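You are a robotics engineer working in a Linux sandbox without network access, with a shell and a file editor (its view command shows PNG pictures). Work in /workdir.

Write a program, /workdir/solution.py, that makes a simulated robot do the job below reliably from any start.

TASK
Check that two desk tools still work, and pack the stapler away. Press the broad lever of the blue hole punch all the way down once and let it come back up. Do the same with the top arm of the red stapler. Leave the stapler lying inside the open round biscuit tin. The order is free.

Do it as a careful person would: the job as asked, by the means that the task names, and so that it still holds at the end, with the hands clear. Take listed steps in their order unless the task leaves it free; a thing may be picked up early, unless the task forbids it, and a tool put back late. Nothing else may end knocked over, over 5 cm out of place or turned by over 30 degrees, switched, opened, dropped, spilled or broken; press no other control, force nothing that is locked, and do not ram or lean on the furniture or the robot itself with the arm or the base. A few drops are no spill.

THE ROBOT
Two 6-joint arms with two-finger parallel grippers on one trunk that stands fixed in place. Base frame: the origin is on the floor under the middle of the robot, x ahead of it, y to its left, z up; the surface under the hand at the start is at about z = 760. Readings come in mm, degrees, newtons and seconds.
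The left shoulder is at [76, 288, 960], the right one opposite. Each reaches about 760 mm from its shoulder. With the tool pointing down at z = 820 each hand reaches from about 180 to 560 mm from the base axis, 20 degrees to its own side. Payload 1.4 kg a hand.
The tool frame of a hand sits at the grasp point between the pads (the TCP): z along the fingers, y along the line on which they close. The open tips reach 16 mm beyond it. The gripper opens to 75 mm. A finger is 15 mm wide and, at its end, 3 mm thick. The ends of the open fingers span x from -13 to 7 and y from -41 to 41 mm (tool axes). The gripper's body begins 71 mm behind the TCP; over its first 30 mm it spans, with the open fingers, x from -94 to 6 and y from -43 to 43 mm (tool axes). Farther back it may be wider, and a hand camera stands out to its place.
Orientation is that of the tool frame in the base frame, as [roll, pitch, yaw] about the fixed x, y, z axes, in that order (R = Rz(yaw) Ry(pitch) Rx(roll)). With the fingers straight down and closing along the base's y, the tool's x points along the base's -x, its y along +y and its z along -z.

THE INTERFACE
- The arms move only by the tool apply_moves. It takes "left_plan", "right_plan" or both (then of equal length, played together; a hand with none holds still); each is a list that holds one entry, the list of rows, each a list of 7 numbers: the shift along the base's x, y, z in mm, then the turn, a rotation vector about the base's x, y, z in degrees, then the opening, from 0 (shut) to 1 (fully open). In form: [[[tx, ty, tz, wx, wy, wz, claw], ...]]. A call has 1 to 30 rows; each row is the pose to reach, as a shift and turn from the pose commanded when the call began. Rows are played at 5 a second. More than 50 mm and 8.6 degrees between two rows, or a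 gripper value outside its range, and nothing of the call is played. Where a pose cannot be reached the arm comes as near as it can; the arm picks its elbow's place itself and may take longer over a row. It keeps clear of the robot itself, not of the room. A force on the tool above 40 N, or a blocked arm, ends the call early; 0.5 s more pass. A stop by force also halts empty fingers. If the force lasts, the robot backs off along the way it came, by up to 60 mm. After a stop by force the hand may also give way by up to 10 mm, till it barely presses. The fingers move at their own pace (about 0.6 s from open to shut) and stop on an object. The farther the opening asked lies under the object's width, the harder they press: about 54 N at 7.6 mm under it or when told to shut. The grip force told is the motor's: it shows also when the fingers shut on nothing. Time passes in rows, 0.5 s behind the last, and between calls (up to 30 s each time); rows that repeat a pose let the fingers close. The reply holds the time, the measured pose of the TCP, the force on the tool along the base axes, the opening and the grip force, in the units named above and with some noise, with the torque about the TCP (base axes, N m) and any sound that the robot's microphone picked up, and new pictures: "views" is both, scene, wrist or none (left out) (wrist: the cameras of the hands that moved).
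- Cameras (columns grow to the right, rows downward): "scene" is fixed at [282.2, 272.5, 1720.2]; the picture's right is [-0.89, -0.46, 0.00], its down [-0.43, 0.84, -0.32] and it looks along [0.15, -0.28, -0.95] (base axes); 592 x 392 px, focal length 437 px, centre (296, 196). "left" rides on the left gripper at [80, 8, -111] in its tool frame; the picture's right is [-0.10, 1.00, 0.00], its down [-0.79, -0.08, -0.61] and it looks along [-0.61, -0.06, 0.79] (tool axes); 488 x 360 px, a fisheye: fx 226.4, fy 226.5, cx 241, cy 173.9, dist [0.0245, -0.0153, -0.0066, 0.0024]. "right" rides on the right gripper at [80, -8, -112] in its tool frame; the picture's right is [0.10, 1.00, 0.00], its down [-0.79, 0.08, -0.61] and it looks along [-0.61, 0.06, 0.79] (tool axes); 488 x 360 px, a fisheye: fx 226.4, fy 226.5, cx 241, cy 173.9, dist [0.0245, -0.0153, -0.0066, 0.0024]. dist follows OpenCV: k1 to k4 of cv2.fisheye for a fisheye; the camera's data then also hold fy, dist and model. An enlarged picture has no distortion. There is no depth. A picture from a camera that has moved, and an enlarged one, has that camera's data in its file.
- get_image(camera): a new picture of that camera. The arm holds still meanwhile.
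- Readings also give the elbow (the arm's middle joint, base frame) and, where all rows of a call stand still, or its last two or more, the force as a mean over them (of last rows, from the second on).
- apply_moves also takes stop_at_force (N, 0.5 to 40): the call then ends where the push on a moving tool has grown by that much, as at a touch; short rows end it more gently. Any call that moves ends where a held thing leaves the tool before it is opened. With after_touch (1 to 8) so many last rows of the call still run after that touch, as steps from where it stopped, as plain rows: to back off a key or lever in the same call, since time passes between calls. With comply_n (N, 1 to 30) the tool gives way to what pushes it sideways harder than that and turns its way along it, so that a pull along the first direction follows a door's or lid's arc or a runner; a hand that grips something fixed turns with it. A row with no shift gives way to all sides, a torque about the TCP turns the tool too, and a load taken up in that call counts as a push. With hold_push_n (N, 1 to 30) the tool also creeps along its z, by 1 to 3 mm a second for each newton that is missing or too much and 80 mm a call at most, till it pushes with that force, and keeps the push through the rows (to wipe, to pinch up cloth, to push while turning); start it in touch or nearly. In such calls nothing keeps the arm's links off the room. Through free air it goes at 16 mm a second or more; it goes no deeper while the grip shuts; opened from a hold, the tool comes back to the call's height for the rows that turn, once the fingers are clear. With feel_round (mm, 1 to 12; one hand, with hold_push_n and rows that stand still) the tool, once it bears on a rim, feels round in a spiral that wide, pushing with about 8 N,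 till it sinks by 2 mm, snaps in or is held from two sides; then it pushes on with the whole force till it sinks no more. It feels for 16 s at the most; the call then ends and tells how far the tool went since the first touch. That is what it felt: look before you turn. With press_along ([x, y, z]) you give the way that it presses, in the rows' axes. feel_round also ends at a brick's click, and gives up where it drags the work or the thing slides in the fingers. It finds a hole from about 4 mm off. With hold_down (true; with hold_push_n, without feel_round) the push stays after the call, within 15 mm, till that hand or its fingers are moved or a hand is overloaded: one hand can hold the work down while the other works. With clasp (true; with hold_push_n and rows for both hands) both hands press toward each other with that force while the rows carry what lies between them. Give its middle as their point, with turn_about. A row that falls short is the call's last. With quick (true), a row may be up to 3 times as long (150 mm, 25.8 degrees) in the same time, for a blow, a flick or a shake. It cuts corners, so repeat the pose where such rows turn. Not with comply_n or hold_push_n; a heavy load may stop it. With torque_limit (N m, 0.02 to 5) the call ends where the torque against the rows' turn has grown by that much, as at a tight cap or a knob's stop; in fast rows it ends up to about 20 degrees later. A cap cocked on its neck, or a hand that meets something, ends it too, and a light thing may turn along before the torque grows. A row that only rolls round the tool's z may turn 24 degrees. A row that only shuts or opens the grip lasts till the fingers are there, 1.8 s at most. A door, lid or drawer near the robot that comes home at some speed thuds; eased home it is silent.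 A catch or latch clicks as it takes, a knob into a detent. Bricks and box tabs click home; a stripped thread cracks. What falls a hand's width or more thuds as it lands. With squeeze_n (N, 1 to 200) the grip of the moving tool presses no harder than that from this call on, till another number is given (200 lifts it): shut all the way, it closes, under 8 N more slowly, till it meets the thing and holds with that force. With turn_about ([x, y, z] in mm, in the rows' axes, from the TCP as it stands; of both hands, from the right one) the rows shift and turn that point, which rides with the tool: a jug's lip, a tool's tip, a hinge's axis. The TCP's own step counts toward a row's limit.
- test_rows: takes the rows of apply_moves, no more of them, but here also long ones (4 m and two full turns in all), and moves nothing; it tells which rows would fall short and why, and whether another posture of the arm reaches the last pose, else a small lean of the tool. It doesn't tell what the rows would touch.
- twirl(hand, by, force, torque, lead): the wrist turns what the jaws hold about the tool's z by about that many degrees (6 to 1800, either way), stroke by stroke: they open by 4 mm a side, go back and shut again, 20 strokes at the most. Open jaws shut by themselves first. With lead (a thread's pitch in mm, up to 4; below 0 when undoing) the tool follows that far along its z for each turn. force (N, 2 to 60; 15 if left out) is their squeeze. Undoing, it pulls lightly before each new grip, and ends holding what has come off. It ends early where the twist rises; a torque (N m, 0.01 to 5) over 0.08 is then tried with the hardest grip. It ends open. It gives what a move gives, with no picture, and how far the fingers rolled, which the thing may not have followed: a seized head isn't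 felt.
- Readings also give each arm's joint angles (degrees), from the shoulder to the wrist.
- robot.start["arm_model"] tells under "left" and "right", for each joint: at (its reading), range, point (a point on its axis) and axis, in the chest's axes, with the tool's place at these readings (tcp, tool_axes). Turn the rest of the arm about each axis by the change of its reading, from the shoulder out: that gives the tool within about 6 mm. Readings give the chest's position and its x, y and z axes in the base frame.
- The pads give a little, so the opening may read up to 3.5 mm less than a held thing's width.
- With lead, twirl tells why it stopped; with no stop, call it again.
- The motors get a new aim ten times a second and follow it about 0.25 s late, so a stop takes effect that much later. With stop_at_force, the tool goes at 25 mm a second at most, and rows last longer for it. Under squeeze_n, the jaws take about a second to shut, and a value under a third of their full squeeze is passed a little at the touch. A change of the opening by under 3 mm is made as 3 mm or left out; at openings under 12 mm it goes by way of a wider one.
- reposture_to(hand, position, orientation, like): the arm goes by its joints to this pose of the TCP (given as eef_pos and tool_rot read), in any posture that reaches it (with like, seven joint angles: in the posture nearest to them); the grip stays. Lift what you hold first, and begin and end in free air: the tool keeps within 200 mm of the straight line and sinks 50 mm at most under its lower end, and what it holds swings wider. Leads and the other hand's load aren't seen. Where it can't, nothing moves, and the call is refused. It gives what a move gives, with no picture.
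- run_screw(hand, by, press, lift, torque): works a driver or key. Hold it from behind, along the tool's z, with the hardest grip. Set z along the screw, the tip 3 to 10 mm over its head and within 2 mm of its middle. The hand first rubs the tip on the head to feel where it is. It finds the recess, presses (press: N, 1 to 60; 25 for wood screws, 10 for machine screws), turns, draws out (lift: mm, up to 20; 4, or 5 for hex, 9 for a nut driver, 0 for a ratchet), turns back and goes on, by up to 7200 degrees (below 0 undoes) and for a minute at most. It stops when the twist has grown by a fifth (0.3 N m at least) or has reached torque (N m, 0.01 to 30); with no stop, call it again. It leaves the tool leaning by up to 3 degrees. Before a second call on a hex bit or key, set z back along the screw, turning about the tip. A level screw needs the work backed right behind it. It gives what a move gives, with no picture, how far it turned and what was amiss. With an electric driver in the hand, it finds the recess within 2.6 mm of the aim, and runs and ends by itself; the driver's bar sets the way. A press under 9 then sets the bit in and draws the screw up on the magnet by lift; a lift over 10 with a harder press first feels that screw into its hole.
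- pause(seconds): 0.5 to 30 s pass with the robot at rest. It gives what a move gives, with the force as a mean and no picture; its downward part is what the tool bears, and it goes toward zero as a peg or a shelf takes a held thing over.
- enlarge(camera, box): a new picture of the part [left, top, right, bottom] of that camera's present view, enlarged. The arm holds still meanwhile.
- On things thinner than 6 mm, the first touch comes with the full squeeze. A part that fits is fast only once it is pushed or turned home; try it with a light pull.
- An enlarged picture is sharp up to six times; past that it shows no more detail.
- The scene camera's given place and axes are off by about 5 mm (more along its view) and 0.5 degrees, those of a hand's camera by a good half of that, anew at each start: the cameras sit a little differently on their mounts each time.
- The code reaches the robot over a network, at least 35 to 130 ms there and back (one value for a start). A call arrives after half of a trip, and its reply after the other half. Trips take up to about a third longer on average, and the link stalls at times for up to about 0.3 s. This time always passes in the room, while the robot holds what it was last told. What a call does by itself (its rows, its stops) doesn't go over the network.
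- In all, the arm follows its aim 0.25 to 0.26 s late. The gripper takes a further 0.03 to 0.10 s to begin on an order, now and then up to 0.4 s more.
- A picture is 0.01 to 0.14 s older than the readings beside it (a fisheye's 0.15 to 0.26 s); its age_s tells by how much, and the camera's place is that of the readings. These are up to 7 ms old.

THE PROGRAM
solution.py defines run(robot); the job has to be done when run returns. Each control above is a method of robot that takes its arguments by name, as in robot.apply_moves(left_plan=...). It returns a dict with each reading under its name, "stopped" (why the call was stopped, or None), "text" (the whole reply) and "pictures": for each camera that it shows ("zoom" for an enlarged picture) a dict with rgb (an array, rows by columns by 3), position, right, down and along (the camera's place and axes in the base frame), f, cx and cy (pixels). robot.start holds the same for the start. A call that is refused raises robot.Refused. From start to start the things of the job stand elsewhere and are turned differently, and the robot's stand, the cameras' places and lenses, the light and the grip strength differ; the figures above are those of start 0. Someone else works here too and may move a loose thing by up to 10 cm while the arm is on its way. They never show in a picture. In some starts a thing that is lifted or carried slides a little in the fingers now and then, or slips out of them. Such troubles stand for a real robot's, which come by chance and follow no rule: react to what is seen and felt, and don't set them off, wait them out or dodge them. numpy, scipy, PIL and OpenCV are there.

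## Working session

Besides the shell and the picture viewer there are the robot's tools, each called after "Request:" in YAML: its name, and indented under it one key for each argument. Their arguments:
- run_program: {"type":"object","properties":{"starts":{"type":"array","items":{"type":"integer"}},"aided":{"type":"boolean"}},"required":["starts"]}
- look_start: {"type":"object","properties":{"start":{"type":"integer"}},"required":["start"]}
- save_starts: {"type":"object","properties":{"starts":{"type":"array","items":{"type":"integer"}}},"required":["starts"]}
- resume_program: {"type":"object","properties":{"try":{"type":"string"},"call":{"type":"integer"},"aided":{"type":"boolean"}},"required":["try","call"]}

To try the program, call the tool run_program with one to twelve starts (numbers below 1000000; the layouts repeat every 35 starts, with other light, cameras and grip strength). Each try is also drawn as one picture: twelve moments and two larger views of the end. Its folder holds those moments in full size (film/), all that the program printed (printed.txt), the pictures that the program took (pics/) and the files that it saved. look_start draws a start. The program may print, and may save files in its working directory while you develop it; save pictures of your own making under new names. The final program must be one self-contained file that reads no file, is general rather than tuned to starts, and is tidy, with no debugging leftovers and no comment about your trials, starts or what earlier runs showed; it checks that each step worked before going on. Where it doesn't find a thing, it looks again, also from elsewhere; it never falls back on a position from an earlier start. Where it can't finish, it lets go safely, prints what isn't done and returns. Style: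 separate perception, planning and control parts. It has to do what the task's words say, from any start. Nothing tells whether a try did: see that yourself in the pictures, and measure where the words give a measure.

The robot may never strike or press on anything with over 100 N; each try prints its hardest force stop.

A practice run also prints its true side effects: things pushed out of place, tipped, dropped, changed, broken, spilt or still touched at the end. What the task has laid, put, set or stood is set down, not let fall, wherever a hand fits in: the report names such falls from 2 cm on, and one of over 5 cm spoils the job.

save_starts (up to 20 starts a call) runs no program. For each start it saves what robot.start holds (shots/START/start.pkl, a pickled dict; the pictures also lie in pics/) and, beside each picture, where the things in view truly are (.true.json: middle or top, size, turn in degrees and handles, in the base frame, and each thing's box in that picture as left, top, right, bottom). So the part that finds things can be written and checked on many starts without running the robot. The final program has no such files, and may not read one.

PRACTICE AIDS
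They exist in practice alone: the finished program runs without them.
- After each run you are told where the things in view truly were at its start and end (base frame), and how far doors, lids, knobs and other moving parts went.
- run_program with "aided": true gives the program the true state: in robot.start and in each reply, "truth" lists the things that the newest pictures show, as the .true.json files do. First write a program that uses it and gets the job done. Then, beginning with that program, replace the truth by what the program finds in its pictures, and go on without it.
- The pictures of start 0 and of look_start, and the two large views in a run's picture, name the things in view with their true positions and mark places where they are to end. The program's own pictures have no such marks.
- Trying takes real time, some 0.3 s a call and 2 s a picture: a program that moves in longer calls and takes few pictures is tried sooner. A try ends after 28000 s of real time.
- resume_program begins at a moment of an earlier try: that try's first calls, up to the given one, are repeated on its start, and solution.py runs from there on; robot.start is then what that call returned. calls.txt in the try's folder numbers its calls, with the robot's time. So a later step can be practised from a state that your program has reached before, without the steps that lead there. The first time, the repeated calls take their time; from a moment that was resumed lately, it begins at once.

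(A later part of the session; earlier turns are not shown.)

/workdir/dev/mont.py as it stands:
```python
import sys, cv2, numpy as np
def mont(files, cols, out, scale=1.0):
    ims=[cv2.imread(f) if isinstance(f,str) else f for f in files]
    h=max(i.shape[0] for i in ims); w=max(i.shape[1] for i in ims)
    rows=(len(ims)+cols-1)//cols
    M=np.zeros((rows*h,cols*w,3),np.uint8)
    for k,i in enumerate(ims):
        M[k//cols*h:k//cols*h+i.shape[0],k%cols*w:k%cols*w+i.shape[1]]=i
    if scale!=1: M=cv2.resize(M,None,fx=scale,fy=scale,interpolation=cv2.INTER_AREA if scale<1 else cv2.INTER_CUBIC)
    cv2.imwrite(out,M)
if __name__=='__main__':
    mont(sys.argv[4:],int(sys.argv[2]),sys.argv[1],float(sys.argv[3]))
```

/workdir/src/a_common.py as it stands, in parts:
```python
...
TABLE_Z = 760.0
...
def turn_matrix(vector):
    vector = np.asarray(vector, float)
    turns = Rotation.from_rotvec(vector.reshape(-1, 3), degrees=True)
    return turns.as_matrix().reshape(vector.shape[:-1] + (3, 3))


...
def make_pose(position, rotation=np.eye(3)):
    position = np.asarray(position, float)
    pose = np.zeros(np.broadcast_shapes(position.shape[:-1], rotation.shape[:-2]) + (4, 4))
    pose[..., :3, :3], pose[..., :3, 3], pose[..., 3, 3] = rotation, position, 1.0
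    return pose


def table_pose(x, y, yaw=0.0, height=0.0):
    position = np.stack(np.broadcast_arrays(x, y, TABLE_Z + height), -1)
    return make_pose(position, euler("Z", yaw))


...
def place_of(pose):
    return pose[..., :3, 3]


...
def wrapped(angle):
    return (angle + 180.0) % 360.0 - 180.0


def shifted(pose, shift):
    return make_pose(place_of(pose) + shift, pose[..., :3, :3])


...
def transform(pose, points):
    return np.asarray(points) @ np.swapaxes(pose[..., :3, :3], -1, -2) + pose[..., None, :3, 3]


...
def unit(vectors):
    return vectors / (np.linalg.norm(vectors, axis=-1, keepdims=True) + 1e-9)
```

Request:
run_program:
  starts: [0,1,2,3,6,8]
  aided: true

```text
start 0: the program ran to its end; ended at 62 s after 42 calls; force stops 0; side effects: none; picture: runs/005_start0/film.png
truly, at the start (base frame, mm): hole punch lever middle [530.0, 0.0, 818.0], turned to -0.0 degrees (shut 0.0, open 16.0); stapler arm middle [505.0, -152.0, 801.0], turned to -0.0 degrees (shut 0.0, open 9.0); stapler middle [506.0, -151.0, 776.0], turned -153.0 degrees; biscuit tin middle [499.0, 232.0, 802.0], turned 10.0 degrees; hole punch middle [540.0, 0.0, 779.0], turned -90.0 degrees; grey board middle [745.0, -155.0, 761.0], turned -4.0 degrees; ruler middle [730.0, -560.0, 761.0], turned -88.0 degrees
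truly, at the end (base frame, mm): hole punch lever middle [530.0, 0.0, 818.0], turned to -0.0 degrees (shut 0.0, open 16.0); stapler arm middle [505.0, -152.0, 801.0], turned to -0.0 degrees (shut 0.0, open 9.0); stapler middle [506.0, -151.0, 776.0], turned -153.0 degrees; biscuit tin middle [499.0, 232.0, 802.0], turned 10.0 degrees; lid middle [520.0, 480.0, 777.0], turned -90.0 degrees
truly, parts that move: hole punch lever turns from 0 (shut) to 16 (open) degrees: -0 at the start, -0 to -0 on the way, -0 at the end; stapler arm turns from 0 (shut) to 9 (open) degrees: -0 at the start, -0 to -0 on the way, -0 at the end
hole punch [1.  1.8 2.9] [ 0.3 -0.4 -0.2] [540.0, 0.0, 779.0] -90.0 10.8
hole punch [-1.5  0.7  2.7] [-0.1 -0.3 -0.1] [540.0, 0.0, 779.0] -90.0 15.0
hole punch [ 0.6 -0.2  3.3] [ 0.4 -0.5  0. ] [540.0, 0.0, 779.0] -90.0 20.4
stapler [1.7 0.3 5.2] [-0.  -0.6 -0. ] [506.0, -151.0, 776.0] -153.0 24.2
stapler [1.  2.3 7. ] [-0.1 -0.7 -0.1] [506.0, -151.0, 776.0] -153.0 27.6
stapler [0.2 2.4 5.1] [ 0.5 -0.1  0. ] [506.0, -151.0, 776.0] -153.0 32.7
stapler [-0.4 -0.1 -4.8] [-0.5  0.8 -0.3] [506.0, -151.0, 776.0] -153.0 39.3
stapler [-1.9  2.  -6.3] [-0.1  0.8  0.5] [506.0, -151.0, 776.0] -153.0 44.1
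stapler [0.  0.  5.6] [-0.  -0.6  0.3] [506.0, -151.0, 776.0] -153.0 47.9
biscuit tin [ 0.  -0.3  2.6] [-0.3 -0.7  0.3] [499.0, 232.0, 802.0] 10.0 55.1
biscuit tin [-0.7  0.6 -4.7] [0.3 0.7 0.3] [499.0, 232.0, 802.0] 10.0 58.1

start 1: the program ran to its end; ended at 59 s after 41 calls; force stops 0; side effects: none; picture: runs/005_start1/film.png
truly, at the start (base frame, mm): hole punch lever middle [430.0, -50.0, 818.0], turned to -0.0 degrees (shut 0.0, open 16.0); stapler arm middle [375.0, -278.0, 801.0], turned to -0.0 degrees (shut 0.0, open 9.0); stapler middle [376.0, -279.0, 776.0], turned 121.0 degrees; biscuit tin middle [396.0, 162.0, 802.0], turned 50.0 degrees; lid middle [420.0, 430.0, 777.0], turned -90.0 degrees; hole punch middle [440.0, -50.0, 779.0], turned -90.0 degrees; glue pot middle [655.0, 335.0, 783.0], turned -90.0 degrees; grey board middle [645.0, -205.0, 761.0], turned -4.0 degrees; bone folder middle [654.0, 152.0, 763.0], turned -78.0 degrees; sponge middle [665.0, 480.0, 775.0]; eraser middle [630.0, -40.0, 766.0], turned -65.0 degrees; foil sheet middle [774.0, 315.0, 761.0], its own corners [[726.0, 390.0, 761.0], [723.0, 241.0, 760.0], [823.0, 239.0, 760.0], [825.0, 389.0, 761.0]], 100% lying open; iron weight middle [778.0, -338.0, 799.0], turned -90.0 degrees; ruler middle [630.0, -610.0, 761.0], turned -88.0 degrees; pencil middle [685.0, -25.0, 764.0], turned -96.0 degrees; cotton rag middle [646.0, 624.0, 770.0], its own corners [[684.0, 668.0, 761.0], [737.0, 605.0, 761.0], [581.0, 543.0, 761.0], [607.0, 651.0, 765.0]], 64% lying open
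truly, at the end (base frame, mm): hole punch lever middle [430.0, -50.0, 818.0], turned to -0.0 degrees (shut 0.0, open 16.0); stapler arm middle [375.0, -278.0, 801.0], turned to -0.0 degrees (shut 0.0, open 9.0); stapler middle [376.0, -279.0, 776.0], turned 121.0 degrees; biscuit tin middle [396.0, 162.0, 802.0], turned 50.0 degrees; lid middle [420.0, 430.0, 777.0], turned -90.0 degrees; ruler middle [630.0, -610.0, 761.0], turned -88.0 degrees; glue pot middle [655.0, 335.0, 783.0], turned -90.0 degrees
truly, parts that move: hole punch lever turns from 0 (shut) to 16 (open) degrees: -0 at the start, -0 to -0 on the way, -0 at the end; stapler arm turns from 0 (shut) to 9 (open) degrees: -0 at the start, -0 to -0 on the way, -0 at the end
hole punch [1.2 0.5 6.6] [ 0.5 -0.6  0.2] [440.0, -50.0, 779.0] -90.0 9.8
hole punch [0.3 1.3 4.7] [-0.1 -0.3  0. ] [440.0, -50.0, 779.0] -90.0 14.0
hole punch [ 0.9 -0.8  6.8] [ 0.7 -0.2 -0.1] [440.0, -50.0, 779.0] -90.0 19.6
stapler [ 2.1 -1.   5.2] [-0.3 -0.3  0. ] [376.0, -279.0, 776.0] 121.0 23.4
stapler [ 0.3 -0.4  4.4] [ 0.3 -0.4 -0.1] [376.0, -279.0, 776.0] 121.0 27.0
stapler [0.6 0.5 3.3] [-0.4 -0.5 -0.4] [376.0, -279.0, 776.0] 121.0 32.2
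stapler [2.3 0.4 3.1] [ 0.2 -0.4  0.3] [376.0, -279.0, 776.0] 121.0 36.0
stapler [ 1.2 -1.6  4.9] [-0.2 -0.5 -0.4] [376.0, -279.0, 776.0] 121.0 41.0
stapler [1.5 0.1 4.9] [ 0.5 -0.8  0. ] [376.0, -279.0, 776.0] 121.0 45.0
biscuit tin [ 2.8 -0.2  5.1] [-0.4 -0.5  0.2] [396.0, 162.0, 802.0] 50.0 52.4
biscuit tin [ 0.5  1.2 -1.7] [0.3 0.4 0.5] [396.0, 162.0, 802.0] 50.0 55.6

start 2: the program ran to its end; ended at 64 s after 42 calls; force stops 0; side effects: none; picture: runs/005_start2/film.png
truly, at the start (base frame, mm): hole punch lever middle [430.0, 0.0, 818.0], turned to -0.0 degrees (shut 0.0, open 16.0); stapler arm middle [444.0, -128.0, 801.0], turned to -0.0 degrees (shut 0.0, open 9.0); stapler middle [443.0, -128.0, 776.0], turned -8.0 degrees; biscuit tin middle [405.0, 223.0, 802.0], turned -63.0 degrees; grey board middle [645.0, -155.0, 761.0], turned -4.0 degrees; hole punch middle [440.0, 0.0, 779.0], turned -90.0 degrees; ruler middle [630.0, -560.0, 761.0], turned -88.0 degrees; iron weight middle [778.0, -288.0, 799.0], turned -90.0 degrees; eraser middle [630.0, 10.0, 766.0], turned -65.0 degrees
truly, at the end (base frame, mm): hole punch lever middle [430.0, 0.0, 818.0], turned to -0.0 degrees (shut 0.0, open 16.0); stapler arm middle [444.0, -128.0, 801.0], turned to -0.0 degrees (shut 0.0, open 9.0); stapler middle [443.0, -128.0, 776.0], turned -8.0 degrees; biscuit tin middle [405.0, 223.0, 802.0], turned -63.0 degrees; lid middle [420.0, 480.0, 777.0], turned -90.0 degrees; ruler middle [630.0, -560.0, 761.0], turned -88.0 degrees; sponge middle [665.0, 530.0, 775.0]; glue pot middle [655.0, 385.0, 783.0], turned -90.0 degrees
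truly, parts that move: hole punch lever turns from 0 (shut) to 16 (open) degrees: -0 at the start, -0 to -0 on the way, -0 at the end; stapler arm turns from 0 (shut) to 9 (open) degrees: -0 at the start, -0 to -0 on the way, -0 at the end
hole punch [0.9 0.3 4. ] [ 0.6 -0.4 -0.1] [440.0, 0.0, 779.0] -90.0 10.9
hole punch [-0.6  0.1 -1.4] [-0.5  0.3  0.2] [440.0, 0.0, 779.0] -90.0 15.1
hole punch [0.9 0.3 6.5] [ 0.8 -0.2  0. ] [440.0, 0.0, 779.0] -90.0 20.7
stapler [1.8 0.  6.5] [ 0.  -1.1 -0.1] [443.0, -128.0, 776.0] -8.0 24.1
stapler [1.3 0.9 5.8] [ 0.5 -0.2  0.3] [443.0, -128.0, 776.0] -8.0 27.8
stapler [1.1 1.1 6.2] [ 0.  -0.6 -0.1] [443.0, -128.0, 776.0] -8.0 33.0
stapler [1.2 0.  5.2] [ 0.5 -0.5  0.3] [443.0, -128.0, 776.0] -8.0 36.8
stapler [0.5 2.2 7.4] [ 0.7 -0.9  0.6] [443.0, -128.0, 776.0] -8.0 41.8
stapler [ 2.  -0.1  6.6] [ 0.4 -0.9 -0.4] [443.0, -128.0, 776.0] -8.0 48.7
biscuit tin [ 0.9 -0.4  3.8] [-0.2 -0.5  0.4] [405.0, 223.0, 802.0] -63.0 57.0
biscuit tin [ 0.3  1.1 -2.4] [0.4 0.4 0.3] [405.0, 223.0, 802.0] -63.0 60.2

start 3: the program ran to its end; ended at 57 s after 41 calls; force stops 0; side effects: none; picture: runs/005_start3/film.png
truly, at the start (base frame, mm): hole punch lever middle [480.0, -50.0, 818.0], turned to -0.0 degrees (shut 0.0, open 16.0); stapler arm middle [408.0, -239.0, 801.0], turned to -0.0 degrees (shut 0.0, open 9.0); stapler middle [407.0, -238.0, 776.0], turned -63.0 degrees; biscuit tin middle [448.0, 159.0, 802.0], turned -124.0 degrees; lid middle [470.0, 430.0, 777.0], turned -90.0 degrees; hole punch middle [490.0, -50.0, 779.0], turned -90.0 degrees; glue pot middle [705.0, 335.0, 783.0], turned -90.0 degrees; grey board middle [695.0, -205.0, 761.0], turned -4.0 degrees; bone folder middle [704.0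, 152.0, 763.0], turned -78.0 degrees; sponge middle [715.0, 480.0, 775.0]; eraser middle [680.0, -40.0, 766.0], turned -65.0 degrees; ruler middle [680.0, -610.0, 761.0], turned -88.0 degrees; foil sheet middle [824.0, 315.0, 761.0], its own corners [[776.0, 390.0, 761.0], [773.0, 241.0, 760.0], [873.0, 239.0, 760.0], [875.0, 389.0, 761.0]], 100% lying open; iron weight middle [828.0, -338.0, 799.0], turned -90.0 degrees
truly, at the end (base frame, mm): hole punch lever middle [480.0, -50.0, 818.0], turned to -0.0 degrees (shut 0.0, open 16.0); stapler arm middle [408.0, -239.0, 801.0], turned to -0.0 degrees (shut 0.0, open 9.0); stapler middle [407.0, -238.0, 776.0], turned -63.0 degrees; biscuit tin middle [448.0, 159.0, 802.0], turned -124.0 degrees; lid middle [470.0, 430.0, 777.0], turned -90.0 degrees
truly, parts that move: hole punch lever turns from 0 (shut) to 16 (open) degrees: -0 at the start, -0 to -0 on the way, -0 at the end; stapler arm turns from 0 (shut) to 9 (open) degrees: -0 at the start, -0 to -0 on the way, -0 at the end
hole punch [2.1 0.4 7. ] [ 0.6 -0.7  0.1] [490.0, -50.0, 779.0] -90.0 9.5
hole punch [-0.3  0.7 -1.5] [-0.3  0.1  0.1] [490.0, -50.0, 779.0] -90.0 13.5
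hole punch [ 1.5 -0.1  6.8] [ 0.5 -0.6 -0.1] [490.0, -50.0, 779.0] -90.0 18.8
stapler [1.3 0.4 4.6] [-0.3 -0.6  0.3] [407.0, -238.0, 776.0] -63.0 22.4
stapler [1.4 0.8 4.2] [ 0.6 -0.5  0.2] [407.0, -238.0, 776.0] -63.0 25.8
stapler [1.6 0.9 4.9] [-0.3 -0.6 -0.2] [407.0, -238.0, 776.0] -63.0 30.8
stapler [2.4 1.7 5.1] [ 0.3 -0.8  0.7] [407.0, -238.0, 776.0] -63.0 34.3
stapler [ 2.2 -2.2  5.2] [-0.1 -0.9 -0.5] [407.0, -238.0, 776.0] -63.0 39.1
stapler [1.8 0.1 5.4] [ 0.7 -0.7  0.2] [407.0, -238.0, 776.0] -63.0 42.9
biscuit tin [1.3 0.1 6.8] [-0.4 -0.8  0.1] [448.0, 159.0, 802.0] -124.0 49.8
biscuit tin [ 0.6  1.6 -3.5] [0.6 0.5 0.5] [448.0, 159.0, 802.0] -124.0 52.8

start 6: the program ran to its end; ended at 58 s after 41 calls; force stops 0; side effects: none; picture: runs/005_start6/film.png
truly, at the start (base frame, mm): hole punch lever middle [530.0, -100.0, 818.0], turned to -0.0 degrees (shut 0.0, open 16.0); stapler arm middle [445.0, -271.0, 801.0], turned to -0.0 degrees (shut 0.0, open 9.0); stapler middle [446.0, -270.0, 776.0], turned -112.0 degrees; biscuit tin middle [488.0, 132.0, 802.0], turned -69.0 degrees; lid middle [520.0, 380.0, 777.0], turned -90.0 degrees; hole punch middle [540.0, -100.0, 779.0], turned -90.0 degrees; grey board middle [745.0, -255.0, 761.0], turned -4.0 degrees; glue pot middle [755.0, 285.0, 783.0], turned -90.0 degrees; sponge middle [765.0, 430.0, 775.0]; eraser middle [730.0, -90.0, 766.0], turned -65.0 degrees; bone folder middle [754.0, 102.0, 763.0], turned -78.0 degrees
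truly, at the end (base frame, mm): hole punch lever middle [530.0, -100.0, 818.0], turned to -0.0 degrees (shut 0.0, open 16.0); stapler arm middle [445.0, -271.0, 801.0], turned to -0.0 degrees (shut 0.0, open 9.0); stapler middle [446.0, -270.0, 776.0], turned -112.0 degrees; biscuit tin middle [488.0, 132.0, 802.0], turned -69.0 degrees; lid middle [520.0, 380.0, 777.0], turned -90.0 degrees
truly, parts that move: hole punch lever turns from 0 (shut) to 16 (open) degrees: -0 at the start, -0 to -0 on the way, -0 at the end; stapler arm turns from 0 (shut) to 9 (open) degrees: -0 at the start, -0 to -0 on the way, -0 at the end
hole punch [-2.1 -1.4 -8.7] [-0.2  1.2 -0.4] [540.0, -100.0, 779.0] -90.0 9.3
hole punch [-1.9  0.2 -6.1] [-0.8  0.7 -0. ] [540.0, -100.0, 779.0] -90.0 13.4
hole punch [-1.2 -1.2 -6.1] [-0.1  1.1  0.2] [540.0, -100.0, 779.0] -90.0 18.7
stapler [1.4 2.2 5.5] [-0.2 -0.9 -0.1] [446.0, -270.0, 776.0] -112.0 23.5
stapler [1.4 0.2 5.2] [-0.4 -0.6 -0.1] [446.0, -270.0, 776.0] -112.0 26.9
stapler [ 1.7 -0.6  5.6] [ 0.2 -0.6  0.1] [446.0, -270.0, 776.0] -112.0 31.9
stapler [1.9 2.  6.1] [-0.  -0.8  0.6] [446.0, -270.0, 776.0] -112.0 35.5
stapler [ 1.2 -1.9  5.5] [-0.3 -0.8 -0.6] [446.0, -270.0, 776.0] -112.0 40.2
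stapler [1.2 0.8 6.2] [ 0.  -0.8  0.4] [446.0, -270.0, 776.0] -112.0 44.0
biscuit tin [0.2 0.7 4.1] [-0.1 -0.4  0.2] [488.0, 132.0, 802.0] -69.0 51.0
biscuit tin [ 0.5  1.2 -5.3] [0.8 0.7 0.7] [488.0, 132.0, 802.0] -69.0 54.0

start 8: the program ran to its end; ended at 60 s after 41 calls; force stops 0; side effects: none; picture: runs/005_start8/film.png
truly, at the start (base frame, mm): hole punch lever middle [480.0, -50.0, 818.0], turned to -0.0 degrees (shut 0.0, open 16.0); stapler arm middle [418.0, -270.0, 801.0], turned to -0.0 degrees (shut 0.0, open 9.0); stapler middle [417.0, -271.0, 776.0], turned 50.0 degrees; biscuit tin middle [454.0, 191.0, 802.0], turned 163.0 degrees; lid middle [470.0, 430.0, 777.0], turned -90.0 degrees; hole punch middle [490.0, -50.0, 779.0], turned -90.0 degrees
truly, at the end (base frame, mm): hole punch lever middle [480.0, -50.0, 818.0], turned to -0.0 degrees (shut 0.0, open 16.0); stapler arm middle [418.0, -270.0, 801.0], turned to -0.0 degrees (shut 0.0, open 9.0); stapler middle [417.0, -271.0, 776.0], turned 50.0 degrees; biscuit tin middle [454.0, 191.0, 802.0], turned 163.0 degrees; lid middle [470.0, 430.0, 777.0], turned -90.0 degrees
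truly, parts that move: hole punch lever turns from 0 (shut) to 16 (open) degrees: -0 at the start, -0 to -0 on the way, -0 at the end; stapler arm turns from 0 (shut) to 9 (open) degrees: -0 at the start, -0 to -0 on the way, -0 at the end
hole punch [-0.4  1.1  1.6] [ 0.2 -0.1 -0. ] [490.0, -50.0, 779.0] -90.0 10.4
hole punch [-0.4  0.7 -3.3] [-0.5  0.4 -0.1] [490.0, -50.0, 779.0] -90.0 14.6
hole punch [0.5 0.3 4.2] [ 0.5 -0.1  0. ] [490.0, -50.0, 779.0] -90.0 20.2
stapler [1.5 0.4 5. ] [-0.1 -0.8 -0.1] [417.0, -271.0, 776.0] 50.0 24.6
stapler [2.3 0.  5. ] [-0.3 -0.8  0. ] [417.0, -271.0, 776.0] 50.0 28.2
stapler [1.  0.2 4.8] [ 0.3 -0.5  0.1] [417.0, -271.0, 776.0] 50.0 33.4
stapler [1.9 0.2 5.6] [-0.4 -0.9  0.6] [417.0, -271.0, 776.0] 50.0 37.1
stapler [ 1.3 -0.6  5.1] [-0.1 -0.6 -0.4] [417.0, -271.0, 776.0] 50.0 42.1
stapler [1.3 0.  5.7] [-0.2 -0.9  0.7] [417.0, -271.0, 776.0] 50.0 46.1
biscuit tin [ 0.5 -0.3  5.1] [-0.1 -0.4  0.2] [454.0, 191.0, 802.0] 163.0 53.1
biscuit tin [ 0.   1.2 -4.1] [0.5 0.7 0.6] [454.0, 191.0, 802.0] 163.0 56.3
```

```bash
cd /workdir; cat > dev/v1.py <<'E'
import sys; sys.path.insert(0,'dev')
import pickle,cv2,numpy as np; from mont import mont
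ims=[]
for s in (1,6,8):
    L=pickle.load(open(f'runs/005_start{s}/log.pkl','rb'))
    for e in L:
        if e['name']=='enlarge' and e['tag']!='biscuit tin':
            im=e['o']['pictures']['zoom']['rgb'][...,::-1]; ims.append(im[16:376,100:492])
L=pickle.load(open(f'runs/005_start3/log.pkl','rb'))
W=[list(e['o']['pictures'].values())[0]['rgb'][...,::-1] for e in L if e['name']=='get_image' and e['tag']!='scene']
for i in (0,1,2,3,4,5,6,7): ims.append(cv2.resize(W[i][0:225,120:365],None,fx=1.6,fy=1.6,interpolation=cv2.INTER_CUBIC))
for i in (9,10): ims.append(W[i][:,48:440])
mont(ims,4,'dev/m1.png',1)
E
python3 dev/v1.py
```

```text
(no output)
```

View /workdir/dev/m1.png

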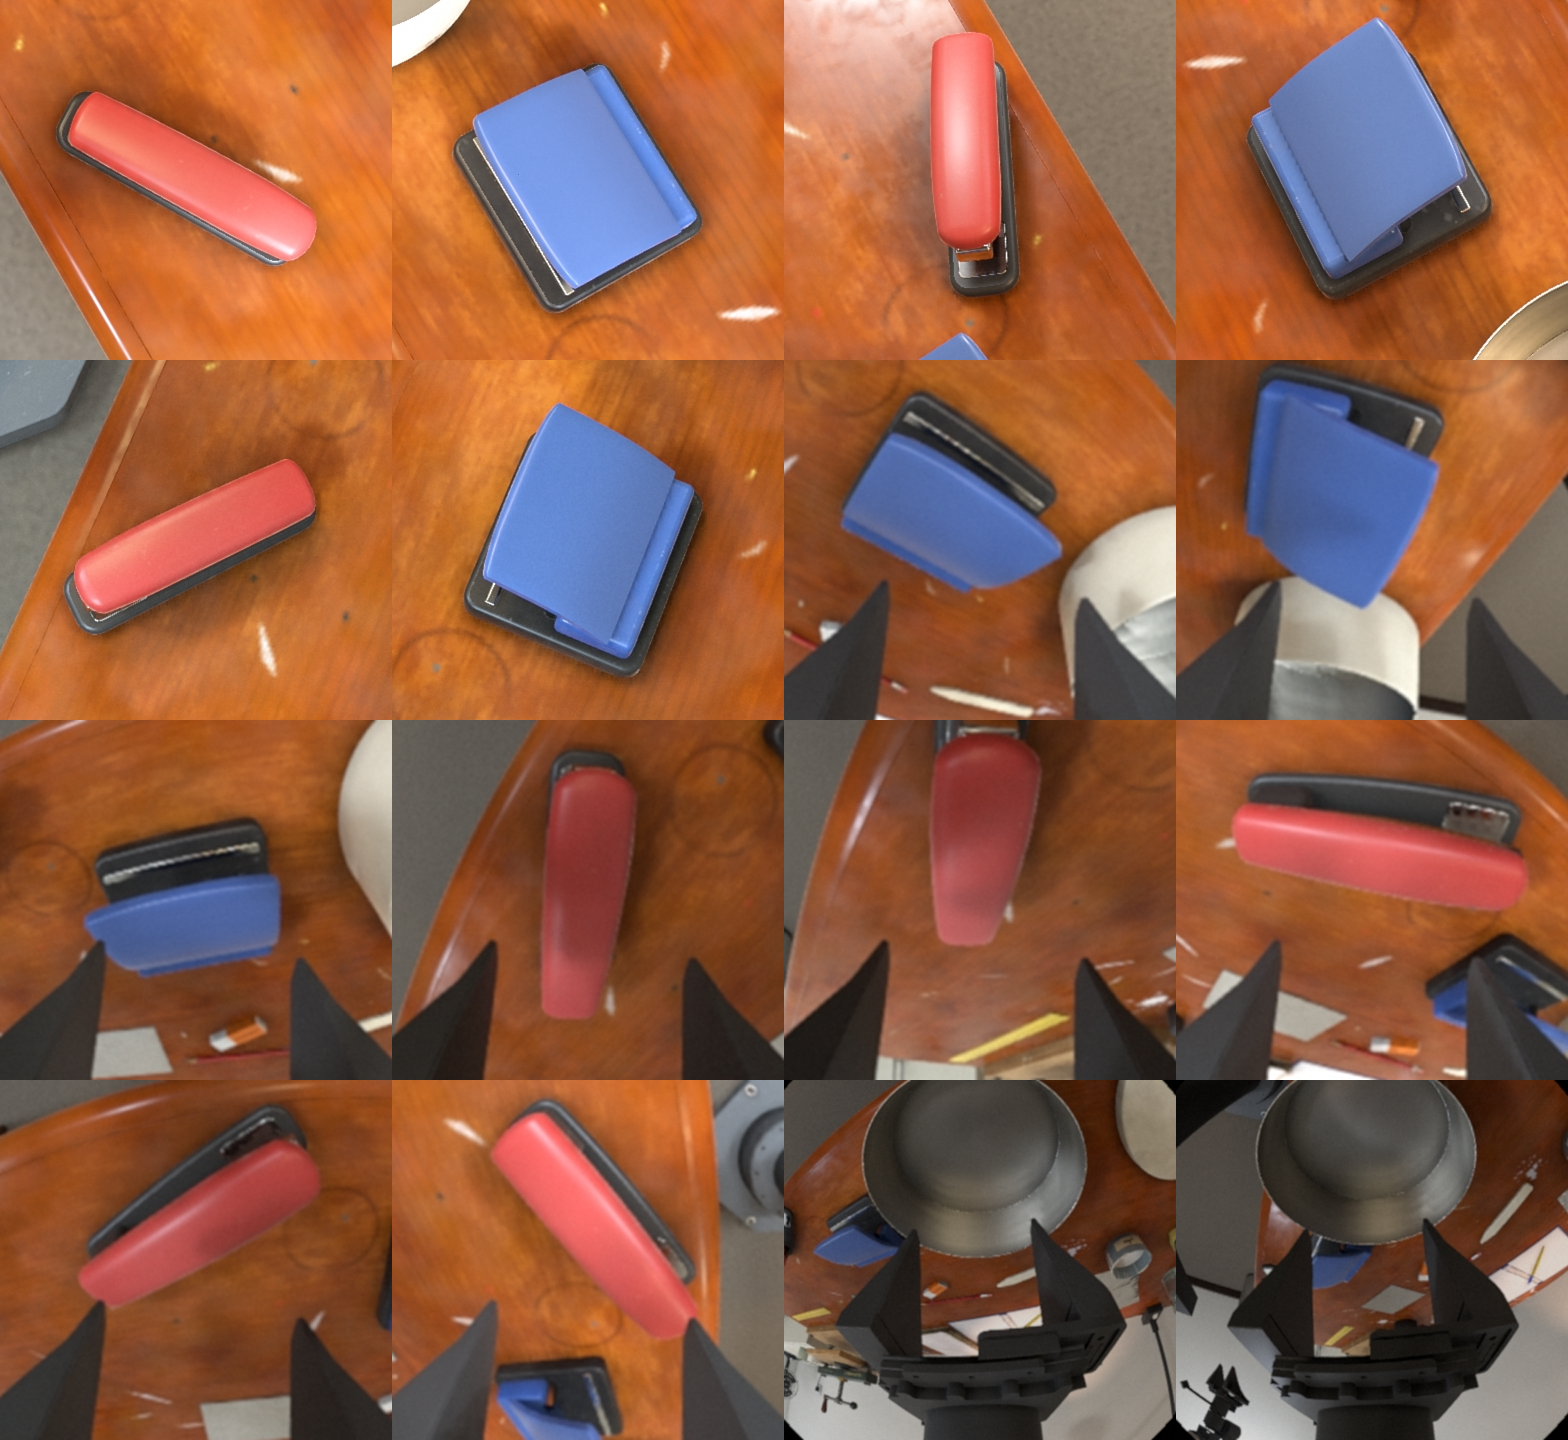

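```bash
cd /workdir; cat > src/b1_view.py <<'E'
# =============================================================================
# Perception
# =============================================================================

class View:
    """A picture with its camera model and colour classes."""

    def __init__(self, picture):
        self.origin = np.array(picture["position"], float)
        self.axes = np.array([picture[name] for name in ("right", "down", "along")], float)
        self.focal = np.array([picture["f"], picture.get("fy", picture["f"])])
        self.centre = np.array([picture["cx"], picture["cy"]]) - 0.5
        self.fisheye = picture.get("model") == "fisheye"
        if self.fisheye:
            self.angles = np.linspace(0.0, 1.7, 200)
            self.radii = self.angles * np.polyval([*picture["dist"][::-1], 1.0], self.angles**2)
        self.rgb = cv2.GaussianBlur(np.asarray(picture["rgb"], np.float32) / 255, (0, 0), 0.8)
        self.size = np.array(self.rgb.shape[1::-1])

        hue, saturation, self.brightness = cv2.split(cv2.cvtColor(self.rgb, cv2.COLOR_RGB2HSV))
        hue, chroma = wrapped(hue), saturation * self.brightness
        self.masks = {
            "red": (hue > -25) & (hue < 11) & (saturation > 0.3) & (chroma > 0.12),
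            "blue": (hue > -165) & (hue < -105) & (saturation > 0.18) & (chroma > 0.07),
            "wood": (hue >= 11) & (hue < 38) & (saturation > 0.5) & (chroma > 0.1),
        }

    def pixels(self, points):
        local = (np.asarray(points) - self.origin) @ self.axes.T
        if not self.fisheye:
            return self.centre + self.focal * local[..., :2] / local[..., 2:]
        angle = np.arctan2(np.linalg.norm(local[..., :2], axis=-1), local[..., 2])
        radius = np.interp(angle, self.angles, self.radii)
        return self.centre + self.focal * unit(local[..., :2]) * radius[..., None]

    def rays(self, pixels):
        flat = (np.asarray(pixels, float) - self.centre) / self.focal
        radius = np.linalg.norm(flat, axis=-1, keepdims=True)
        angle = np.interp(radius, self.radii, self.angles) if self.fisheye else np.arctan(radius)
        return np.concatenate([unit(flat) * np.sin(angle), np.cos(angle)], -1) @ self.axes

    def at_height(self, pixels, height):
        """Where the pixels' rays meet the level `height` above the table."""
        rays = self.rays(pixels)
        drop = TABLE_Z + height - self.origin[2]
        return self.origin + rays * drop / np.minimum(rays[..., 2:], -0.02)

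    def sample(self, image, points, outside=0.0):
        """The values of an image of this view at points in the room."""
        pixels = np.moveaxis(self.pixels(points), -1, 0)[::-1]
        return ndimage.map_coordinates(np.asarray(image, np.float32), pixels, order=1, cval=outside)

    def shows(self, points):
        pixels = self.pixels(points)
        return ((pixels >= 0) & (pixels <= self.size - 1)).all(-1)


def disc(radius):
    return cv2.getStructuringElement(cv2.MORPH_ELLIPSE, (2 * int(radius) + 1,) * 2)


def opened(mask, radius):
    return cv2.morphologyEx(mask.astype(np.uint8), cv2.MORPH_OPEN, disc(radius)) > 0


def grown(mask, radius):
    return cv2.dilate(mask.astype(np.uint8), disc(radius)) > 0


def border_pixels(mask, usable, most=250):
    """Points halfway between usable pixels inside and outside a mask."""
    across = np.argwhere((mask[:, 1:] != mask[:, :-1]) & usable[:, 1:]) + [0.0, 0.5]
    down = np.argwhere((mask[1:] != mask[:-1]) & usable[1:]) + [0.5, 0.0]
    points = np.concatenate([across, down])[:, ::-1]
    return np.random.default_rng(0).permutation(points)[:most]


def mirrored(half):
    half = np.array(half, float)
    return np.concatenate([half, half * [1, -1, 1]])


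def slab(length, width, radius, height):
    """Corners of a plate with rounded corners that lies on the table."""
    arc = np.radians([0, 45, 90])
    corner = np.column_stack([np.cos(arc), np.sin(arc)]) * radius + [length / 2, width / 2] - radius
    return mirrored([(side * x, y, z) for x, y in corner for side in (1, -1) for z in (1, height)])


def outline_gaps(parts, pose, origin, rays):
    """How far each ray passes outside (+) or inside (-) the outline of convex parts."""
    reach = np.linalg.norm(transform(pose, parts[0]).mean(0) - origin)
    gaps = []
    for part in parts:
        corners = transform(pose, part) - origin
        ahead = unit(unit(corners).mean(0))
        side = unit(np.cross(ahead, np.eye(3)[np.abs(ahead).argmin()]))
        flat = corners @ np.array([side, np.cross(ahead, side)]).T / (corners @ ahead)[:, None]
        ring = corners[cv2.convexHull(flat.astype(np.float32), returnPoints=False)[:, 0]]
        gaps.append((rays @ unit(np.cross(np.roll(ring, -1, 0), ring)).T).max(1))
    return reach * np.min(gaps, axis=0)


def silhouette(view, parts, pose):
    """The pixels that convex parts cover."""
    mask = np.zeros(view.size[::-1], np.uint8)
    for part in parts:
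        corners = transform(pose, part)
        points = ((corners + corners[:, None]) / 2).reshape(-1, 3)
        cv2.fillConvexPoly(mask, cv2.convexHull(view.pixels(points).round().astype(np.int32)), 1)
    return mask > 0


E
cat > dev/bundle.py <<'E'
import sys,pickle,glob; sys.path.insert(0,'dev')
exec(open('src/a_common.py').read()); exec(open('src/b1_view.py').read())
from mont import mont
from scipy.sparse import lil_matrix
np.set_printoptions(precision=1,suppress=True,linewidth=200)
name=sys.argv[1]
if name=='stapler':
    col='red'; H0=[np.array([(-71,12,20),(-73,12,32),(-67,16.5,20),(-68,16,33),(-66,9,39),(0,18,31),(0,17.5,45),(0,10,51),(45,18,38),(45,17,51),(42,10,56),(64,14,41),(62,14,51),(70,6,42),(68,6,51),(60,7,55)],float)]
    base=slab(150,38,9,7); dyaw=180
else:
    col='blue'; H0=[np.array([(-35,52,28),(-35,52,38),(0,54,58),(0,54,42),(45,52,70),(47,52,62),(50,25,72),(52,25,64),(20,30,68)],float),np.array([(-45,50,12),(-45,50,33),(-40,48,38),(-5,50,12),(-5,50,36)],float)]
    base=slab(105,115,9,10); dyaw=-90
D=[]
for f in sorted(glob.glob('runs/005_*/log.pkl')):
    for e in pickle.load(open(f,'rb')):
        if e['tag']==name and e['name'] in('enlarge','get_image'):
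            v=View(list(e['o']['pictures'].values())[0]); t=e['T'][name]; P=table_pose(*t['centre'][:2],t['yaw']+dyaw)
            wrist=e['name']=='get_image'
            lab,n=ndimage.label(opened(v.masks[col],2)); sil=silhouette(v,[mirrored(h) for h in H0],P)
            m=ndimage.binary_fill_holes(lab==1+np.argmax(ndimage.sum(sil,lab,range(1,n+1))))
            D.append(dict(f=f[9:16],v=v,P=P,wrist=wrist,m=m,piv=np.array(e['o']['right_eef_pos']) if wrist else place_of(P),px=border_pixels(m,np.ones_like(m),200)))
nv=sum(h.size for h in H0); x0=np.concatenate([h.ravel() for h in H0]+[np.zeros(6*len(D))])
def parts(x):
    out=[];i=0
    for h in H0: out.append(mirrored(x[i:i+h.size].reshape(-1,3))); i+=h.size
    return out
def seen(d,e):
    R=turn_matrix(e[3:]); return make_pose(d['piv']-R@d['piv'],R)@shifted(d['P'],e[:3])
def rv(d,pa,e):
    P=seen(d,e); r=outline_gaps(pa,P,d['v'].origin,d['rays'])
    if 'rays2' in d: r=np.r_[r,outline_gaps(pa+[base],P,d['v'].origin,d['rays2'])]
    r=np.sign(r)*np.sqrt(np.log1p((r/SC)**2))*SC
    return np.r_[r*0.7,e/([8,8,8,3,3,3] if d['wrist'] else [10,10,7,.5,.5,.7])]
for d in D: d['rays']=d['v'].rays(d['px'])
x=x0.copy(); SC=6
for k,d in enumerate(D): x[nv+6*k:nv+6*k+6]=least_squares(lambda e:rv(d,parts(x),e),np.zeros(6)).x
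for it in range(14):
    SC=1.5 if it<4 else 0.8
    A=np.zeros((len(x),len(x))); b=np.zeros(len(x)); c=0
    A[:nv,:nv]=np.eye(nv)/9; b[:nv]=(x-x0)[:nv]/9
    for k,d in enumerate(D):
        sl=slice(nv+6*k,nv+6*k+6); e=x[sl]; v=d['v']; P=seen(d,e)
        px=border_pixels(opened(v.masks['wood'],1),grown(silhouette(v,[base],P),12)&~grown(d['m'],4),200)
        g=outline_gaps([base],P,v.origin,v.rays(px)); d['px2']=px[abs(g)<5]; d['rays2']=v.rays(d['px2'])
        idx=np.r_[np.arange(nv),np.arange(sl.start,sl.stop)]; r=rv(d,parts(x),e); J=[]
        for i in idx:
            y=x.copy(); y[i]+=0.02; J.append((rv(d,parts(y),y[sl])-r)/0.02)
        J=np.array(J).T; A[np.ix_(idx,idx)]+=J.T@J; b[idx]+=J.T@r; c+=r@r
    x-=np.linalg.solve(A+np.eye(len(x))*0.02,b)*0.8
print(c)
for p in parts(x): print([tuple(float(a) for a in (q*2).round()/2) for q in p[:len(p)//2]])
ims=[]
for k,d in enumerate(D):
    e=x[nv+6*k:nv+6*k+6]; P=seen(d,e); v=d['v']
    print(d['f'],'W' if d['wrist'] else 'S',e,'%.2f'%np.median(abs(outline_gaps(parts(x),P,v.origin,d['rays']))))
    im=(v.rgb[...,::-1]*255).astype(np.uint8).copy()
    for p in parts(x)+[base]: cv2.drawContours(im,cv2.findContours(silhouette(v,[p],P).astype(np.uint8),0,1)[0],-1,(0,255,0))
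    for q in np.r_[d['px'],d['px2']].round().astype(int): im[min(q[1],im.shape[0]-1),min(q[0],im.shape[1]-1)]=255
    ims.append(im[:230,120:360] if d['wrist'] else cv2.resize(im[30:360,125:469],(240,230),interpolation=cv2.INTER_AREA))
mont(ims[::2] if name=='stapler' else ims[::2],7 if name=='stapler' else 6,'dev/m_%s.png'%name[:4],1)
E
python3 dev/bundle.py stapler > dev/o1.txt & python3 dev/bundle.py "hole punch" > dev/o2.txt; wait; cat dev/o1.txt dev/o2.txt; python3 dev/mont.py dev/m1.png 1 1 dev/m_stap.png dev/m_hole.png
```

```text
1088.5990198695388
[(-71.5, 11.0, 24.5), (-73.0, 9.5, 36.0), (-67.0, 17.0, 27.5), (-68.0, 17.0, 35.0), (-65.0, 11.0, 43.0), (-1.0, 18.5, 40.0), (-2.5, 18.0, 49.5), (-0.0, 12.0, 55.0), (43.5, 18.0, 45.0), (39.5, 17.5, 52.0), (41.5, 11.0, 58.5), (62.5, 16.0, 45.0), (63.0, 15.5, 52.5), (69.5, 7.5, 45.5), (68.5, 6.0, 54.5), (61.0, 8.5, 58.0)]
start0/ S [ -2.9 -11.   -8.9   0.2  -0.    0.1] 0.34
start0/ W [ 2.8  5.4 -0.6  2.3 -1.5 -0.9] 0.22
start0/ W [ 2.9  6.8  5.8  1.4 -2.  -0.8] 0.20
start0/ W [ 4.6 -1.   2.6  5.2  0.3 -0.9] 0.32
start0/ W [ 0.4  7.1  2.   1.8 -1.6 -0.7] 0.25
start0/ W [ 4.3  1.7  0.5  2.6 -2.  -1. ] 0.24
start0/ W [ 3.1  1.4  0.3  1.  -1.2 -1.2] 0.31
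start1/ S [ -2.3   3.1 -16.   -0.5   0.    0.1] 0.16
start1/ W [ 1.3 -2.5  1.1  1.3  1.8 -2.5] 0.22
start1/ W [ 3.8 -4.3 -1.5  0.1  1.7 -2.3] 0.22
start1/ W [ 4.2  2.3 -1.9  0.5  4.2 -2.5] 0.29
start1/ W [ 3.  -0.8 -1.   0.9  2.3 -2.7] 0.25
start1/ W [-2.1  1.   0.2  0.7  2.4 -2.7] 0.30
start1/ W [-0.2 -0.1  2.7 -0.   2.  -2.7] 0.26
start2/ S [ -0.8  -6.  -15.1   0.    0.4  -0.1] 0.24
start2/ W [-5.5  2.3  6.1  0.9 -2.  -1.7] 0.24
start2/ W [-5.8  5.6  5.5  0.8 -1.3 -1.5] 0.28
start2/ W [-0.4 -2.   4.5  0.8 -1.6 -1.8] 0.28
start2/ W [-3.8 -0.8  5.7  2.  -1.5 -1.3] 0.20
start2/ W [-3.4  5.3  5.1  0.9 -1.8 -1.4] 0.24
start2/ W [-2.6 -0.3  4.5  1.2 -2.  -1.5] 0.43
start3/ S [ 1.1 -4.3 -1.8  0.2  0.4  0.3] 0.23
start3/ W [-1.   4.7  5.3 -0.3  3.9  0.3] 0.23
start3/ W [-0.3  3.4 -0.8 -0.9  4.2  0.6] 0.19
start3/ W [-6.2 -3.9 -1.7 -0.9  4.3  0.7] 0.35
start3/ W [-6.3  0.7  2.8 -0.7  3.4  0.4] 0.25
start3/ W [-5.4 -7.2  1.7 -1.   3.3  0.7] 0.26
start3/ W [-6.8 -2.3 10.  -1.3  3.5  0.7] 0.28
start6/ S [ -1.2 -12.    3.5  -0.3  -0.2  -0.3] 0.25
start6/ W [ 1.   1.6 -1.1  0.6 -0.5 -0.3] 0.30
start6/ W [ 0.6  2.8  0.6 -0.2 -2.  -1.1] 0.33
start6/ W [10.3  2.8  0.7 -1.4  0.4 -1.7] 0.34
start6/ W [ 5.  -3.7 -1.9 -1.6 -2.  -1. ] 0.29
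start6/ W [ 4.1  4.2 -2.3 -0.5 -2.  -0.4] 0.33
start6/ W [ 3.5  0.8 -4.8 -1.9 -0.9 -0.8] 0.38
start8/ S [-2.  -3.4 -2.8 -0.2  0.2  0.1] 0.15
start8/ W [-0.9  1.3 -1.1  0.8 -0.1 -5.1] 0.25
start8/ W [-0.4  3.   0.7  1.2  0.8 -3.8] 0.29
start8/ W [ 9.8  0.2 -0.1  1.5 -1.6 -4.7] 0.33
start8/ W [ 9.5 -2.8  0.2 -1.4 -0.9 -5.9] 0.27
start8/ W [ 2.7  5.6 -0.7 -0.3 -1.7 -5. ] 0.22
start8/ W [ 4.5  2.  -2.5 -2.2 -0.7 -5.2] 0.28
756.0755470475838
[(-32.5, 53.0, 33.5), (-31.0, 51.0, 35.5), (3.0, 53.0, 58.0), (-1.0, 54.5, 48.0), (44.5, 53.0, 70.0), (45.5, 53.0, 60.5), (48.0, 26.5, 70.5), (49.5, 29.5, 59.0), (20.5, 30.0, 69.5)]
[(-43.0, 51.0, 11.0), (-44.5, 51.0, 30.5), (-38.0, 47.0, 37.0), (1.0, 52.0, 13.5), (-5.0, 51.0, 35.5)]
start0/ S [-2.7 -9.5 -6.6 -0.2  0.4 -0. ] 0.27
start0/ W [ 4.1  8.4  8.5  3.5 -1.2 -0.5] 0.29
start0/ W [ 0.6  9.9  8.5  2.3 -1.1 -0.8] 0.29
start0/ W [ 4.1  9.   8.8  2.9 -0.7 -0.3] 0.24
start1/ S [ -2.    3.6 -10.8  -0.    1.   -0.1] 0.32
start1/ W [ 4.4 -5.5  1.3  0.5  2.4 -2.9] 0.22
start1/ W [ 1.3 -2.6  2.6 -1.1  4.3 -2.9] 0.29
start1/ W [ 7.6 -4.   1.6 -0.8  2.8 -2.9] 0.26
start2/ S [-0.6 -4.4 -8.1  0.2  0.3 -0.3] 0.27
start2/ W [-3.9  0.1  6.6  3.  -1.3 -2. ] 0.31
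start2/ W [ 4.2  0.9  6.7  1.4  0.2 -1.9] 0.26
start2/ W [-4.7  5.9  7.1  1.7 -0.8 -2. ] 0.21
start3/ S [ 0.2 -2.9  7.1 -0.1  0.8 -0.2] 0.24
start3/ W [ -4.  -10.4   4.7  -0.8   3.3   0.4] 0.26
start3/ W [  2.4 -13.8   4.4  -1.5   3.8   0. ] 0.28
start3/ W [-1.7 -0.8  4.8 -2.3  3.7  0.2] 0.26
start6/ S [ -0.  -14.5  -2.   -0.1  -0.2   0. ] 0.23
start6/ W [13.5  5.8  5.7  1.3  7.3 -0. ] 0.45
start6/ W [ 1.5  7.8  5.1 -0.7 -0.5  0.2] 0.32
start6/ W [10.   5.1  2.8  0.3 -0.6 -0.1] 0.40
start8/ S [-0.8 -3.5  2.5 -0.3  0.1 -0.2] 0.21
start8/ W [ 2.6  4.2  0.8  2.9 -0.3 -5.1] 0.24
start8/ W [-1.8  2.1  2.8  0.2  1.5 -5. ] 0.24
start8/ W [ 8.8  6.7  0.8  1.7 -0.5 -5.2] 0.30
```

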